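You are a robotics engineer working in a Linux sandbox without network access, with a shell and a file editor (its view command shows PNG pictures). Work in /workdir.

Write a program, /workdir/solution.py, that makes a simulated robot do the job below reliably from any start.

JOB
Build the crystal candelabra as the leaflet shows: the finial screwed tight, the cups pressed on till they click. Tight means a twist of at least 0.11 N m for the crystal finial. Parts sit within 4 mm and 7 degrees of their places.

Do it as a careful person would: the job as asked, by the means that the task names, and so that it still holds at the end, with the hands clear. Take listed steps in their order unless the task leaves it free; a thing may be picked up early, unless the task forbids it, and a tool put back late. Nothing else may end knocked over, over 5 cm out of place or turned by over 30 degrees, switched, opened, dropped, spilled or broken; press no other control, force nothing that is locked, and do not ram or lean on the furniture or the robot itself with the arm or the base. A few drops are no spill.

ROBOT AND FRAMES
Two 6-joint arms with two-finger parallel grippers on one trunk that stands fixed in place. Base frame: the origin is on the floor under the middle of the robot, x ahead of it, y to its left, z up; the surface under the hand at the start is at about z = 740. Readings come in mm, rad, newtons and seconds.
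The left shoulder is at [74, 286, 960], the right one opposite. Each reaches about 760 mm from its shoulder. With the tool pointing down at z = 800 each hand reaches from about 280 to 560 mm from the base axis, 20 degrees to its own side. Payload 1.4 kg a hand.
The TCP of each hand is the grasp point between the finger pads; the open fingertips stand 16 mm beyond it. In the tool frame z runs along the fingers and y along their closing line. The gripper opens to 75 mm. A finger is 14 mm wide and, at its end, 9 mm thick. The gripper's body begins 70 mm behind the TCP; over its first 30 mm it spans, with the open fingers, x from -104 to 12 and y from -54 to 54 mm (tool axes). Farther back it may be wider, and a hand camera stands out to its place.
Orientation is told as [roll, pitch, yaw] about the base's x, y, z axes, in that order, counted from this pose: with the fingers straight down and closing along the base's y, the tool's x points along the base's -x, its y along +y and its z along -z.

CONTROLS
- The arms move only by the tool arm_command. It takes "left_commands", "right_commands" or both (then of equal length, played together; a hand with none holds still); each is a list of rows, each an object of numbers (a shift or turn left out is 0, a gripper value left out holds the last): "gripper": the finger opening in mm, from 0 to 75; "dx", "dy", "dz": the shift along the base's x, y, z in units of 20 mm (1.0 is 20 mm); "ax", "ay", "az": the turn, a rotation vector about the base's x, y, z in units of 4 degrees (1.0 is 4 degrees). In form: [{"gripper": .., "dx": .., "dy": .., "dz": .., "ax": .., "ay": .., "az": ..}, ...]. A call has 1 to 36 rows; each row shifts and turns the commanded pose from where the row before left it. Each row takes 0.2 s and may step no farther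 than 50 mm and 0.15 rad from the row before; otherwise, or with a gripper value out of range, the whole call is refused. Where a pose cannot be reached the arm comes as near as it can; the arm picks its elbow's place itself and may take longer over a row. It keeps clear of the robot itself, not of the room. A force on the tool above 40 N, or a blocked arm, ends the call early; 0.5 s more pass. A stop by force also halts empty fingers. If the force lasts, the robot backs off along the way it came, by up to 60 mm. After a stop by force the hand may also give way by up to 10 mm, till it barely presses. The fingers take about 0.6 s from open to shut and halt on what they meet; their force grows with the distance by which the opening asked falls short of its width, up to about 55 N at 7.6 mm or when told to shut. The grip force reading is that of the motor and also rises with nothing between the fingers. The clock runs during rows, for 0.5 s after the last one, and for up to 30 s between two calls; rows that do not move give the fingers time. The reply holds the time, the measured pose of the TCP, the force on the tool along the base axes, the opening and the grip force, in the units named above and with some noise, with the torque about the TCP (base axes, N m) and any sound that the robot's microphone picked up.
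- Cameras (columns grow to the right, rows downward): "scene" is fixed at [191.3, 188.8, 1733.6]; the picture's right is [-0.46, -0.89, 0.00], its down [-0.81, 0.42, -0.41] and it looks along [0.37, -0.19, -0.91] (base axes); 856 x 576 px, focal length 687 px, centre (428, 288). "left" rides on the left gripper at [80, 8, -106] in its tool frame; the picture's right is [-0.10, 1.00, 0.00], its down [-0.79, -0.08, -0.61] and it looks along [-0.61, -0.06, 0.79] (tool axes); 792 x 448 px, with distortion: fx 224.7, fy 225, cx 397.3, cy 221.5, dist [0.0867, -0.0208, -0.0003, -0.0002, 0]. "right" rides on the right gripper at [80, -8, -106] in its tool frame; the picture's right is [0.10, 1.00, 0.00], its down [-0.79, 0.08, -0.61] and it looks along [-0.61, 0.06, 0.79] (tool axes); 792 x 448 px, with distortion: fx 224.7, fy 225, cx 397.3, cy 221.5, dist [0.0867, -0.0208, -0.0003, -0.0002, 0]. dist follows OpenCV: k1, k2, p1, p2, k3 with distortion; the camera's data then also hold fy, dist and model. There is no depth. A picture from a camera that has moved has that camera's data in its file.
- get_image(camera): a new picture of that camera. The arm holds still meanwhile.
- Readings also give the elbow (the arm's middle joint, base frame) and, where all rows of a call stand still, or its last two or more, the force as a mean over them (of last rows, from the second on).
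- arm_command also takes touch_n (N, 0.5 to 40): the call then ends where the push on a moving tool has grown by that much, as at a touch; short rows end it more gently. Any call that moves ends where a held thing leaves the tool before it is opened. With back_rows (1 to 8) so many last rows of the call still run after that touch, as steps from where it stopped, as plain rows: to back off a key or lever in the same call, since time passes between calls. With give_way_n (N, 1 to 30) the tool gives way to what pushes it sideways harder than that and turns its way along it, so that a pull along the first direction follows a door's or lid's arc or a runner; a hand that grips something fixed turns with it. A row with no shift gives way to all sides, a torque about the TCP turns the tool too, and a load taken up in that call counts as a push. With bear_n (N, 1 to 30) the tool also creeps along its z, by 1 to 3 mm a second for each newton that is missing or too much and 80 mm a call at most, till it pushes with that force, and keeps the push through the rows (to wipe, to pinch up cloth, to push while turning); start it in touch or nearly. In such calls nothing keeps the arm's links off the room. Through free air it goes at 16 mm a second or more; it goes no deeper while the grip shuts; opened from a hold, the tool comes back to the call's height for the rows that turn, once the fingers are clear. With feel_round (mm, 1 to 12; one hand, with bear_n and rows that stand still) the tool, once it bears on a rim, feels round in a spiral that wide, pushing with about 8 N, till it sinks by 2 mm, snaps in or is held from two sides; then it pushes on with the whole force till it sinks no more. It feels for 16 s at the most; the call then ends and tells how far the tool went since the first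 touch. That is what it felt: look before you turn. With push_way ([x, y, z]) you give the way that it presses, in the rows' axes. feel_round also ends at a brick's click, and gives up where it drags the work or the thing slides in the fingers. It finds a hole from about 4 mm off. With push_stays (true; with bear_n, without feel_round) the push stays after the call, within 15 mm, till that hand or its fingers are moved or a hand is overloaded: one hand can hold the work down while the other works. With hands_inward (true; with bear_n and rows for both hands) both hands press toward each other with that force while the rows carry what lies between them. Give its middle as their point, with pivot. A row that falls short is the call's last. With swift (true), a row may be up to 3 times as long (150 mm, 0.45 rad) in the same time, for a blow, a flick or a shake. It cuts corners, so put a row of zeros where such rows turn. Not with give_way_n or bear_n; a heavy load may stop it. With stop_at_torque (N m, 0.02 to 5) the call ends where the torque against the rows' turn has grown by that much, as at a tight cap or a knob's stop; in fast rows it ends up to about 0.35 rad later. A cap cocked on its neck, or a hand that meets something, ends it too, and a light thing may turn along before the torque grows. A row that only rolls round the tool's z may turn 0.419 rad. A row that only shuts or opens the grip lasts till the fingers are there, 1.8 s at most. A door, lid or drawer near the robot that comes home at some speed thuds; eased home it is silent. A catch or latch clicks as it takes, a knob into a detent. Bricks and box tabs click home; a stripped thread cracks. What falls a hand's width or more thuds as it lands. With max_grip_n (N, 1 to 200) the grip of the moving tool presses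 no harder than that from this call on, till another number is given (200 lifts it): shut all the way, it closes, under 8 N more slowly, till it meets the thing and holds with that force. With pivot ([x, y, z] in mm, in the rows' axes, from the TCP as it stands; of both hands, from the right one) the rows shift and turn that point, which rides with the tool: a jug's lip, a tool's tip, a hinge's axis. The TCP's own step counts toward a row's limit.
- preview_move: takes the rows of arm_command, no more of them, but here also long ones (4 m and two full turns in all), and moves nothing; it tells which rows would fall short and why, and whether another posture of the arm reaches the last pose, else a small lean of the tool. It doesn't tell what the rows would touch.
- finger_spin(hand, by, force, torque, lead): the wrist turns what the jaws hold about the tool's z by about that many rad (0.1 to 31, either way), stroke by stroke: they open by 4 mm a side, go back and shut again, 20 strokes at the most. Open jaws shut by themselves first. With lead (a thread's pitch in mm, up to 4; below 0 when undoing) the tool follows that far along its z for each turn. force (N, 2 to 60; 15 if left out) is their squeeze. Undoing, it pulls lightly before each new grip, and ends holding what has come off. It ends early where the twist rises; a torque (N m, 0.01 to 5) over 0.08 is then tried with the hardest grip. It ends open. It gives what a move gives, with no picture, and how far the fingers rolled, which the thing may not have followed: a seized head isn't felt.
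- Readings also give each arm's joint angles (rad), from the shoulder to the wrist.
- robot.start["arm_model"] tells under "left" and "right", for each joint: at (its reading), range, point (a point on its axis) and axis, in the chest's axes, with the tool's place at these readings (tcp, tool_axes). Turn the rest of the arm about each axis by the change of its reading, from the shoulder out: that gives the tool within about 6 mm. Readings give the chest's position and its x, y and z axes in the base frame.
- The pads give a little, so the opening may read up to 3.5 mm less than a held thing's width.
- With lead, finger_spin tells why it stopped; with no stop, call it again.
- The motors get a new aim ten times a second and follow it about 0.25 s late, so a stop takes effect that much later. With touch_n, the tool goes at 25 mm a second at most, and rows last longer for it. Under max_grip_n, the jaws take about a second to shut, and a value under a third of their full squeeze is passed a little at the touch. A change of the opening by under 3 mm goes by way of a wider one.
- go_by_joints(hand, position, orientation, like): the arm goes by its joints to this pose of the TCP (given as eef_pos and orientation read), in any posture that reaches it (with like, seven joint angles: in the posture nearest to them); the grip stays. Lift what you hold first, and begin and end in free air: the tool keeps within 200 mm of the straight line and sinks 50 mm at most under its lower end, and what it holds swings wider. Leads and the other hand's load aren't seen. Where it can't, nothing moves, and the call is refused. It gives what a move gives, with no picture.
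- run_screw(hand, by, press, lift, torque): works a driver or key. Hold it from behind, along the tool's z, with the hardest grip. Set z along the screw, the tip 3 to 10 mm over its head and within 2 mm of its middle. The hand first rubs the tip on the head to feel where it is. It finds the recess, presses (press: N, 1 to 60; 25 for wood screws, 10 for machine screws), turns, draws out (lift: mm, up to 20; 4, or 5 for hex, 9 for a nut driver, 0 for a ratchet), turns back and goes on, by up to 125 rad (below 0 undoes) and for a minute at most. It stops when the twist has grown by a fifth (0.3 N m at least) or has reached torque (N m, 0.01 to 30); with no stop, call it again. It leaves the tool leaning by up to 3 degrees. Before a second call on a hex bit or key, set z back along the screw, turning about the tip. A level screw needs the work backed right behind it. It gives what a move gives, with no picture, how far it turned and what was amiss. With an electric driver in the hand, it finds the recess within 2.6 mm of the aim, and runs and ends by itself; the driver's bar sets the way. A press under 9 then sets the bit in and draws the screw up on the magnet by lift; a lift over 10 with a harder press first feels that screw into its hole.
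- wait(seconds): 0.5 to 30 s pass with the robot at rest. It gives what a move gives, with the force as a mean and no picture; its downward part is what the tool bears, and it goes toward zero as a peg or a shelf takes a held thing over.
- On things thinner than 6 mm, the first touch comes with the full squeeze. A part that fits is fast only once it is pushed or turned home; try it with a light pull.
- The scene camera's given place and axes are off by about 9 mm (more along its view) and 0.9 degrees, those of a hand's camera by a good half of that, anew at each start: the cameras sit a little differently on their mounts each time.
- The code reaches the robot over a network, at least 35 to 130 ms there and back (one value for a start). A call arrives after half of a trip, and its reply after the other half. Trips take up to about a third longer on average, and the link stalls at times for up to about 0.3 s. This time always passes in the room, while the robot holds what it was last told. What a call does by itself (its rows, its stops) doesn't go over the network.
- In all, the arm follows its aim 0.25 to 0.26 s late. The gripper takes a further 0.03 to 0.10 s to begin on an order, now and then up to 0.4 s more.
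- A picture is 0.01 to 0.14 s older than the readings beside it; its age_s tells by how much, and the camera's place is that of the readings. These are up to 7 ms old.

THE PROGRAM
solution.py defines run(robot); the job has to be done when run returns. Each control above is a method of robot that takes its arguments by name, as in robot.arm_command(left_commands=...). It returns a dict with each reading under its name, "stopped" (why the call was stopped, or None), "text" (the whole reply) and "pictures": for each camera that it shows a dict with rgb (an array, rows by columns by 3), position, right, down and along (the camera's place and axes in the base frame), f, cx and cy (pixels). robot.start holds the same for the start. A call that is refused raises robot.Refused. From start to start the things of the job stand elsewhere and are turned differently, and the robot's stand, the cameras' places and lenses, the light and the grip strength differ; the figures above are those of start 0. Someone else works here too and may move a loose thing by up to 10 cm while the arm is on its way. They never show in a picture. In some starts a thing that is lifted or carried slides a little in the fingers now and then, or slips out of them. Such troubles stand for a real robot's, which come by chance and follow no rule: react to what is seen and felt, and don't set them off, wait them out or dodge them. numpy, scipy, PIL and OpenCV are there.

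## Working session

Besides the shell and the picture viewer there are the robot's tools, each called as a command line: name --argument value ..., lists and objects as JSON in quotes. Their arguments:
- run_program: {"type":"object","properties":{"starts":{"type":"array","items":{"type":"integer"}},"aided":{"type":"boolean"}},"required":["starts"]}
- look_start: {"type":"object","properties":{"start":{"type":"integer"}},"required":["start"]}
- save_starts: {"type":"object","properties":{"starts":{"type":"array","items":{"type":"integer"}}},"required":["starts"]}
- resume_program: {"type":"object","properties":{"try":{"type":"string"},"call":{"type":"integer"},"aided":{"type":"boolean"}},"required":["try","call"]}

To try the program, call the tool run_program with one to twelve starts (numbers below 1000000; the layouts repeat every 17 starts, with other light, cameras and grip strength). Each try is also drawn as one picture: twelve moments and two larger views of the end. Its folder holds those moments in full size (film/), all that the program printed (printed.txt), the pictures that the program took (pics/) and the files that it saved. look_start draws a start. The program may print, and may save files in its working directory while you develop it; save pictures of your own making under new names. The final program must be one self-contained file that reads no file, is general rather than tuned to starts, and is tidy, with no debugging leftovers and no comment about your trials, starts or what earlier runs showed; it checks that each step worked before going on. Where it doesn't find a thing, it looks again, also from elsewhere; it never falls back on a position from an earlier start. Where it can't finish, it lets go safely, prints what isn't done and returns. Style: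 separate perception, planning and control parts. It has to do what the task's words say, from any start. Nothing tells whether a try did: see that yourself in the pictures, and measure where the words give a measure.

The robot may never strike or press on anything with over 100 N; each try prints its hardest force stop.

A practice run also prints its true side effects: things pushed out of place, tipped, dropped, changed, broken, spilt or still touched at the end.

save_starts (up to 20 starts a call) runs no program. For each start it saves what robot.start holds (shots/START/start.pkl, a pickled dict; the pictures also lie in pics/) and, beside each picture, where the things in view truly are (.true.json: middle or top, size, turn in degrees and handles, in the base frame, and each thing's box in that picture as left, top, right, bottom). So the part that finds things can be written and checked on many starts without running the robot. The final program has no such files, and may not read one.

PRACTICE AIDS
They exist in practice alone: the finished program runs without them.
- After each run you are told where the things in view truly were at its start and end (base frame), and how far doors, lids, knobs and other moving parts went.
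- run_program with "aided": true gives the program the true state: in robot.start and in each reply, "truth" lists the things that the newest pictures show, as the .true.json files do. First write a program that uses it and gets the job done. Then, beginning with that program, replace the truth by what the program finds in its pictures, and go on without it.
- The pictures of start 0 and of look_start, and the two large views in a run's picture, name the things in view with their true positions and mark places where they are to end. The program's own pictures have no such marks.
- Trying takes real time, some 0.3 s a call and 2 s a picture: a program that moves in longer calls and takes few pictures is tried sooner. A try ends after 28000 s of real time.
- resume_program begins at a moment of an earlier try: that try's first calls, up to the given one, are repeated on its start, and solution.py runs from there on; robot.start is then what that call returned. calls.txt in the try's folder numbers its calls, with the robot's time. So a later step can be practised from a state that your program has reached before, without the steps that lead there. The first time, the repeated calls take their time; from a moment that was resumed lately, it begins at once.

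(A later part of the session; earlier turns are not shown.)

```bash
cd /workdir; cut -c1-210 runs/025_start0/dev.log | grep -v "^     foot\|^     crown" | sed -n '/checkpoint candle call 518/,$p' | grep -v "^  File\|^    [a-z~^]" | head -90
```

```text
## checkpoint candle call 518 t 903.2 real 104
## white taper candle right [ 50. -32.  26.] 2.51
519 t910.1 r n18 d[ 141.4 -315.  -127.5    0.     1.7  -65.6] at[ 605.  -257.   865.7] lag[-2.   0.3 -1.2  0.1 -0.4  1.8] F[-2.2, -0.2, 0.4] T[0.01, 0.02, 0.01] w40.8 g0.0   
520 t912.9 l n10 d[ -28.  -181.2   -2.3   -1.1    1.5    4.5] at[ 419.6   37.8 1015.6] lag[ 0.4  1.6  3.8  0.2 -0.5 -0.2] F[-2.1, 0.9, -1.3] T[0.01, -0.03, 0.01] w74.9 g0.0   
  LOOK 9 cpu0.8 r q0.75/388 d[-0.5 -1.   0.   0.7  0.1  0.3]
     white taper candle 0.78/78 moved[ 0.4 -0.7 -0.   0.   0.   0. ] +-[1.1 0.5 0.  0.  0.  0. ] at[ 611.5 -262.6  754.7] lean0.0 err[3.1 1.6 0. ] true[609.0, -260.0, 811.0] tilt0 yaw-90.0
522 t916.0 r n7 d[ -0.5  -0.5 -50.9  -0.4   0.1  -0.2] at[ 604.7 -257.8  814.9] lag[-1.8  0.  -1.1 -0.  -0.5  1.6] F[0.8, 0.6, 0.4] T[0.04, 0.0, -0.01] w40.8 g0.0   
523 t917.1 r n2 d[ 6.1 -1.2  2.8  0.2 -0.8 -0.3] at[ 609.8 -258.9  814.9] lag[-2.8  0.1 -4.  -0.2 -0.3  1.8] F[0.4, 0.1, -0.4] T[-0.01, 0.03, -0.02] w40.8 g0.1   
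524 t918.2 r n2 d[-2.2 -0.8  1.5 -0.   0.1 -0. ] at[ 607.4 -259.8  812. ] lag[-3.   0.  -8.4 -0.2 -0.   1.8] F[-0.6, -0.2, -1.0] T[0.04, -0.04, -0.02] w40.8 g0.0   
525 t919.2 r n2 d[ 0.7  0.3  4.6  0.1 -0.4  0. ] at[ 607.  -259.6  813. ] lag[ -4.1  -0.1 -11.9  -0.3   0.5   1.8] F[0.2, -0.6, -0.4] T[-0.02, -0.06, -0.01] w40.8 g0.1   
526 t920.3 r n2 d[ 2.1  2.2  4.3  0.1 -0.6  0.2] at[ 609.2 -257.9  818.7] lag[ -4.   -0.5 -10.6  -0.2   0.3   1.8] F[0.9, 0.5, 0.3] T[0.01, 0.0, 0.0] w40.8 g0.1   
527 t921.3 r n2 d[-1.6  1.1 -4.3 -0.1  0.5  0.1] at[ 608.3 -257.5  818.2] lag[-3.3 -1.2 -6.8 -0.2  0.1  1.7] F[0.1, -0.3, 0.1] T[-0.04, -0.02, -0.01] w40.8 g0.1   
528 t922.4 r n2 d[-0.2  0.1 -2.7 -0.   0.2  0. ] at[ 608.7 -257.4  818.2] lag[-2.8 -1.2 -4.1 -0.2 -0.3  1.7] F[-0.2, 0.1, 0.3] T[0.02, 0.0, 0.01] w40.8 g0.0   
529 t923.4 r n2 d[-0.4  0.  -2.4 -0.   0.2  0. ] at[ 608.9 -257.   817.4] lag[-2.2 -0.8 -2.5 -0.1 -0.5  1.6] F[-0.3, -0.2, 0.2] T[0.0, 0.01, 0.02] w40.8 g0.0   
530 t924.5 r n2 d[-0.8 -0.4 -1.7 -0.   0.2 -0. ] at[ 608.  -257.4  813.3] lag[-2.3 -0.7 -4.9 -0.1 -0.2  1.8] F[1.0, 0.2, 0.1] T[0.01, -0.01, -0.04] w40.8 g0.0   
531 t925.5 r n2 d[ 0.5 -1.1  3.6  0.1 -0.3 -0.1] at[ 607.8 -257.8  813.5] lag[-3.  -0.1 -8.3 -0.3  0.1  1.8] F[1.8, -0.1, -1.9] T[0.01, -0.05, 0.02] w40.8 g0.1   
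532 t926.6 r n2 d[ 0.6 -1.1  3.3  0.1 -0.3 -0.1] at[ 608.  -258.5  814.9] lag[ -3.4   0.3 -10.2  -0.3   0.2   1.9] F[4.1, 0.6, -0.8] T[0.0, 0.01, -0.01] w40.8 g0.1   
533 t927.6 r n2 d[ 0.4 -1.2  1.5  0.  -0.1 -0.1] at[ 608.2 -259.6  815.8] lag[ -3.6   0.4 -10.8  -0.2   0.3   2. ] F[0.5, 0.6, -0.2] T[-0.04, -0.02, -0.01] w40.8 g0.1   
534 t929.6 r n1 d[0. 0. 0. 0. 0. 0.] at[ 607.3 -259.6  815.9] lag[ -4.5   0.4 -10.7  -0.2   0.5   1.9] F[0.4, 0.4, 0.2] T[0.0, 0.03, -0.03] w19.9 g33.0 {'max_grip_n': 40.0}  
535 t931.6 r n7 d[-3.8  1.1 44.5 -0.5  0.1  1.8] at[ 602.8 -258.6  856.5] lag[ -5.2   0.3 -14.6  -0.3   0.7   1.8] F[0.8, -0.1, -1.5] T[0.03, 0.0, -0.03] w19.9 g32.7   
536 t937.2 r n22 d[-121.4  169.5  142.1    0.9    0.1   56.8] at[ 482.5  -93.  1008.6] lag[-4.1 -3.6 -4.7 -0.3  0.   1.6] F[0.3, 0.0, 0.2] T[0.02, 0.0, -0.03] w19.9 g32.7   
  LOOK 10 cpu1.6 l q0.62/1027 d[ 0.2 -1.5 -0.1  0.2 -0.2  0.3] r q0.60/824 d[-0.7 -0.2 -0.2 -0.1 -0.2 -0.1]
     white taper candle 0.81/33 0.78/58 moved[ 0.1  0.4  1.2  0.4  0.5 -0. ] +-[0.4 0.3 0.3 0.4 0.4 0. ] at[483.5 -96.  948. ] lean0.7 err[1.7 0.3 0.3] true[483.0, -93.0, 1004.0] tilt1 yaw-32.0
539 t940.4 r n2 d[  0.3   2.4 -11.4  -1.1   0.5   1.7] at[482.8 -89.1 997. ] lag[-4.1 -2.2 -4.9 -0.1  0.1  1.4] F[1.4, 0.8, 0.8] T[-0.02, 0.06, 0.0] w19.9 g32.8   
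540 t941.5 r n2 d[ 5.3 -0.6  2.3  0.2 -0.4 -0.3] at[486.5 -89.2 995.9] lag[-5.7 -1.7 -8.3 -0.4  0.5  1.9] F[-0.5, -0.8, -0.6] T[0.0, -0.03, -0.06] w19.9 g32.6   
  LOOK 11 cpu1.7 l q0.65/1011 d[-0.1 -0.   0.   0.  -0.   0. ] r q0.60/845 d[-0.2  0.4  0.1 -0.  -0.   0. ]
     white taper candle 0.78/36 0.74/58 moved[ 0.  -0.   0.   0.   0.1  0. ] +-[0.3 0.2 0.3 0.2 0.2 0. ] at[485.9 -91.2 935.4] lean0.7 err[1.9 0.4 0.7] true[486.0, -88.0, 991.0] tilt1 yaw-30.0
543 t944.7 r n2 d[ 1.1 -0.4 -2.7 -0.1  0.3 -0.1] at[487.5 -89.5 994. ] lag[-5.8 -1.6 -7.5 -0.4  0.3  1.9] F[-1.2, -0.5, 0.1] T[0.0, 0.03, -0.01] w19.9 g32.8   
## aligned [ 0.3 -0.1  3.8] 0.8177889318972872
544 t945.7 r n2 d[ 0.1  0.2 -3.  -0.2  0.3  0. ] at[488.6 -89.4 992.3] lag[-4.8 -1.7 -6.2 -0.1  0.2  1.9] F[0.0, 0.1, -0.7] T[-0.02, 0.02, -0.03] w19.9 g32.6   
## entered [1.2 0.1 2.1]
545 t946.8 r n2 d[-3.   0.8 -5.8 -0.3  0.7  0.2] at[487.2 -88.3 987.9] lag[-3.2 -1.4 -4.9 -0.1  0.1  1.8] F[-2.0, -1.0, 0.0] T[0.02, -0.03, 0.01] w19.9 g32.5   
## entered [ 0.2 -0.8 -2. ]
546 t947.8 r n2 d[ 0.9  2.  -0.9 -0.   0.1  0.2] at[487.  -87.6 984.5] lag[-4.4 -2.8 -7.4 -0.2  0.4  1.6] F[-0.2, 0.1, -0.5] T[0.01, -0.03, -0.01] w19.9 g32.3   
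## entered [-0.3 -0.3 -5.4]
547 t949.6 r n6 d[ -5.6  -3.2 -22.6   1.1  -1.7   1.6] at[485.4 -87.2 967.2] lag[-0.4  0.9 -2.1  0.1 -0.7  1.7] F[1.1, 0.9, 2.1] T[-0.04, 0.08, -0.05] w19.9 g32.5   
## slid 0.24498665481257997
548 t950.7 r n1 d[0. 0. 0. 0. 0. 0.] at[485.3 -87.1 967.1] lag[-0.5  1.  -2.2  0.1 -0.7  1.7] F[1.1, 1.4, -0.3] T[-0.02, -0.01, -0.01] w32.8 g0.0   
549 t952.4 r n5 d[-34.  -19.5  24.8  -0.2  -0.2   1.7] at[ 449.8 -107.8  986.3] lag[-2.  -0.2 -7.8 -0.2  0.1  1.7] F[0.2, 0.4, -0.5] T[0.02, -0.06, -0.01] w32.8 g0.0   
  LOOK 12 cpu1.7 l q0.62/1026 d[ 0.2  0.  -0.3  0.1  0.  -0. ] r q0.63/859 d[-0.4  0.4  0.2 -0.  -0.1 -0. ]
     white taper candle 0.24/50 0.38/66 moved[-1.6  2.7  0.4 -0.2 -0.1 -0. ] +-[0.5 0.4 0.7 0.3 0.3 0. ] at[485.  -88.8 907.3] lean0.4 err[-92.6 -74.3  -2.4] true[579.0, -11.0, 966.0] tilt0 yaw-73.0
## checkpoint candle call 551 t 952.4 real 162
## white taper candle right [50. 10. 41.] 1.91
552 t960.5 r n17 d[ 155.7 -208.4 -128.    -0.3    1.5  -21. ] at[ 605.5 -317.8  865.1] lag[-2.  -1.8 -0.9 -0.2 -0.6  2. ] F[3.3, 0.1, -0.4] T[0.02, 0.05, -0.02] w40.6 g0.2   
553 t962.4 l n6 d[-123.7   56.8    5.    -2.     0.    21.6] at[ 298.7   94.  1017.9] lag[ 3.2  1.   1.1  0.1  0.1 -0.3] F[0.6, -1.2, -0.1] T[-0.01, -0.04, -0.04] w74.9 g0.1   
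  LOOK 13 cpu0.6 r q0.63/423 d[-0.1 -0.   0.9  0.3 -0.1 -0. ]
     white taper candle 0.81/72 moved[ 2.  -0.1 -0.   0.   0.   0. ] +-[1.1 0.4 0.  0.  0.  0. ] at[ 613.  -316.3  754.7] lean0.0 err[5.4 1.9 0. ] true[609.0, -315.0, 811.0] tilt0 yaw-90.0
555 t965.3 r n7 d[  1.1   1.6 -51.3  -0.2   0.2   0.2] at[ 606.7 -316.1  812.2] lag[-1.9 -1.7 -2.6 -0.  -0.6  1.7] F[0.4, 0.4, 0.7] T[0.01, 0.03, 0.01] w40.6 g0.1   
556 t966.6 r n3 d[ 6.4  2.6  4.8 -0.1 -0.9  0.3] at[ 610.6 -314.4  814.7] lag[-4.3 -2.7 -4.9 -0.2 -0.   1.7] F[-1.4, -0.7, -0.2] T[-0.02, -0.06, 0.03] w40.6 g0.0   
557 t968.5 r n1 d[0. 0. 0. 0. 0. 0.] at[ 610.7 -313.6  814.1] lag[-4.2 -1.9 -5.5 -0.2 -0.   1.7] F[-1.0, -0.4, -0.2] T[0.01, -0.03, 0.0] w20.3 g33.2 {'max_grip_n': 40.0}  
558 t971.1 r n7 d[-2.8 -1.4 49.5 -0.4 -0.4  1.8] at[ 606.  -313.8  854. ] lag[ -6.1  -0.7 -15.1  -0.    0.7   1.8] F[-0.9, -0.3, -0.6] T[0.04, -0.05, -0.01] w20.3 g32.3   
559 t978.3 r n28 d[-198.1  318.6  143.8    0.7    0.2   28.1] at[ 406.     1.4 1003.1] lag[-8.  -4.1 -9.8 -0.8  0.5  1.5] F[-1.6, -1.7, -0.4] T[-0.04, 0.07, 0.0] w20.3 g32.5   
  LOOK 14 cpu1.4 l q0.68/707 d[-0.9  0.5 -1.1  0.1 -0.1 -0.2] r q0.58/889 d[ 0.   1.  -1.4 -0.3 -0.2  0.1]
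     white taper candle 0.79/29 0.74/63 moved[-0.1 -0.4 -1.2 -0.2 -0.3 -0. ] +-[0.3 0.3 0.3 0.5 0.4 0. ] at[404.   -2.9 938.8] lean1.1 err[-0.7 -1.   0.1] true[405.0, 2.0, 995.0] tilt1 yaw-59.0
562 t981.3 r n2 d[-0.9 -1.6 -7.4  0.4  1.   1.4] at[408.2   1.9 999.7] lag[-4.9 -2.  -5.8 -0.3  0.   1.6] F[2.5, 1.3, 0.6] T[-0.02, 0.04, -0.02] w20.3 g32.7   
563 t982.3 r n2 d[ 4.7  3.   3.4  0.4 -0.4 -0.1] at[411.5   4.1 999.3] lag[-6.3 -2.8 -9.5 -0.6  0.4  1.8] F[-0.3, -0.1, 0.7] T[0.03, 0.03, 0.0] w20.3 g32.5   
  LOOK 15 cpu1.3 l q0.68/714 d[-0.3  0.3 -0.2  0.   0.  -0. ] r q0.60/902 d[-0.1  0.3 -0.3 -0.  -0.  -0. ]
     white taper candle 0.78/30 0.80/62 moved[ 0.3  0.  -0.1 -0.1 -0.1  0. ] +-[0.2 0.3 0.2 0.3 0.2 0. ] at[408.9   1.  934.7] lean0.4 err[-0.3 -1.   0. ] true[410.0, 5.0, 991.0] tilt0 yaw-58.0
566 t985.1 r n2 d[-1.3 -1.6 -5.9 -0.5  0.6 -0.1] at[412.1   3.9 997.9] lag[-4.4 -1.4 -5.1 -0.2 -0.1  1.7] F[0.2, 1.8, 0.3] T[0.02, 0.02, -0.02] w20.3 g32.5   
567 t986.1 r n2 d[-1.  -0.6 -2.1 -0.2  0.2  0. ] at[411.4   3.2 994.7] lag[-4.1 -1.5 -6.1 -0.2 -0.   1.8] F[-0.7, -0.4, -1.3] T[0.01, 0.01, -0.01] w20.3 g32.4   
## aligned [-0.3 -0.5  1.3] 0.7282170220440252
568 t987.2 r n2 d[ 1.8  1.7 -0.2  0.  -0.   0. ] at[412.    3.4 991.1] lag[-5.3 -3.1 -9.6 -0.5  0.3  1.7] F[-0.1, 0.1, -1.1] T[-0.01, 0.0, 0.01] w20.3 g32.6   
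## entered [-0.1 -0.8 -2.6]
569 t988.2 r n2 d[-0.1  2.4 -2.1 -0.2  0.2  0.2] at[412.    5.5 989.3] lag[-5.2 -3.4 -9.2 -0.5  0.3  1.6] F[0.4, 0.5, 0.1] T[-0.06, 0.03, -0.02] w20.3 g32.5   
## entered [ 1.  -0.4 -4.4]
570 t990.3 r n7 d[ -8.   -2.8 -26.7   1.   -1.2   1.7] at[409.4   5.3 971. ] lag[ 0.2 -0.8 -0.8  0.4 -1.   1.4] F[-0.3, 1.2, 2.5] T[-0.1, 0.05, -0.02] w20.3 g32.3   
## slid 0.9454080157836919
571 t991.3 r n1 d[0. 0. 0. 0. 0. 0.] at[408.6   5.3 970.1] lag[-0.6 -0.8 -1.7  0.2 -0.7  1.6] F[0.0, 0.8, 0.0] T[0.0, -0.01, -0.04] w32.7 g0.0   ['heard: thud']
572 t993.0 r n5 d[-27.9 -29.   25.2  -0.1  -0.3   1.6] at[379.2 -22.5 990.6] lag[-2.1  0.4 -6.4 -0.  -0.1  1.6] F[3.1, 1.8, 0.7] T[-0.04, 0.06, -0.01] w32.7 g0.0   ['heard: thud']
  LOOK 16 cpu1.5 l q0.64/737 d[-0.2  0.1 -0.3  0.  -0.  -0. ] r q0.61/863 d[-0.6 -0.3 -0.5 -0.2 -0.2  0.1]
     white taper candle 0.17/45 0.37/52 moved[ 1.2 -0.3  1.  -0.4 -0.2 -0. ] +-[0.5 0.5 0.8 0.4 0.4 0. ] at[409.9   0.3 907.2] lean0.4 err[-91.5 -77.9  -2.5] true[502.0, 81.0, 966.0] tilt0 yaw-45.0
## Traceback (most recent call last):
         ~~~~~~~^^^^^^^^^^^^
app.Trouble: the white taper candle is not seen in the hand

## checkpoint end call 574 t 993.0 real 214
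```

View /workdir/runs/025_start0/film.png

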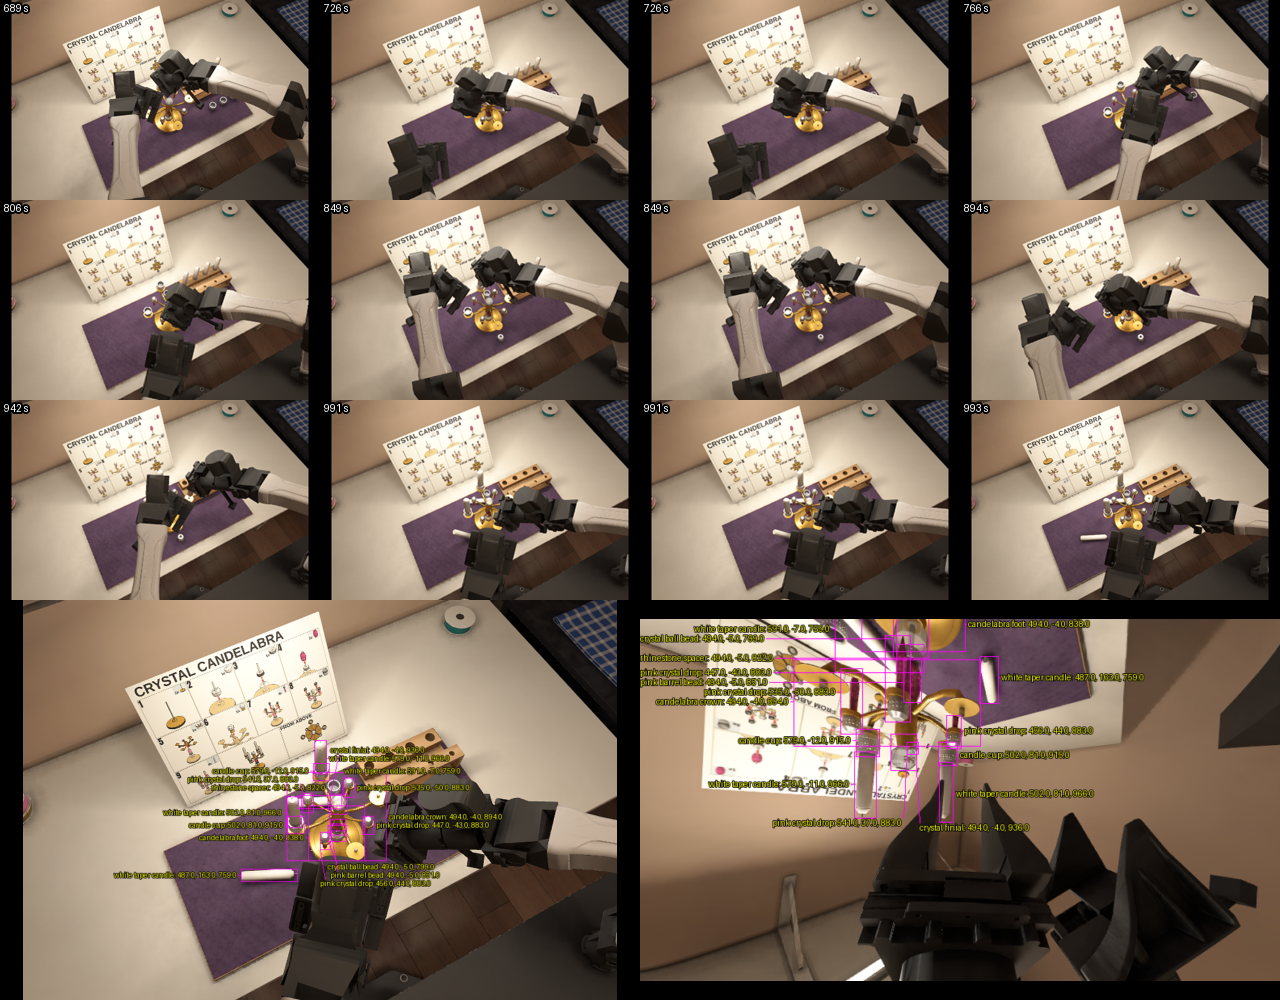

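```bash
cd /workdir; ls runs/025_start0/film runs/024_start0/film; grep -c . runs/024_start0/calls.txt; sed -n '458,462p' runs/024_start0/calls.txt;  sed -n '458,462p' runs/025_start0/calls.txt; python3 - <<'E'
import cv2,numpy as np
a=cv2.imread('/workdir/runs/024_start0/looks/014.jpg'); b=cv2.imread('/workdir/runs/025_start0/looks/002.jpg')
cv2.imwrite('/workdir/tmp/a.png',cv2.resize(np.hstack([a[:896,300:1300],b[:896,300:1300]]),None,fx=.75,fy=.75,interpolation=cv2.INTER_AREA))
E
```

```text
runs/024_start0/film:
00_636s.png
01_671s.png
02_671s.png
03_708s.png
04_708s.png
05_747s.png
06_747s.png
07_787s.png
08_787s.png
09_830s.png
10_830s.png
11_851s.png

runs/025_start0/film:
00_689s.png
01_726s.png
02_726s.png
03_766s.png
04_806s.png
05_849s.png
06_849s.png
07_894s.png
08_942s.png
09_991s.png
10_991s.png
11_993s.png
482
458 813.8 s arm_command
459 813.9 s get_image
460 814.1 s get_image
461 820.2 s arm_command
462 822.8 s arm_command
458 814.6 s arm_command
459 814.7 s get_image
460 815.0 s get_image
461 820.6 s arm_command
462 823.1 s arm_command
```

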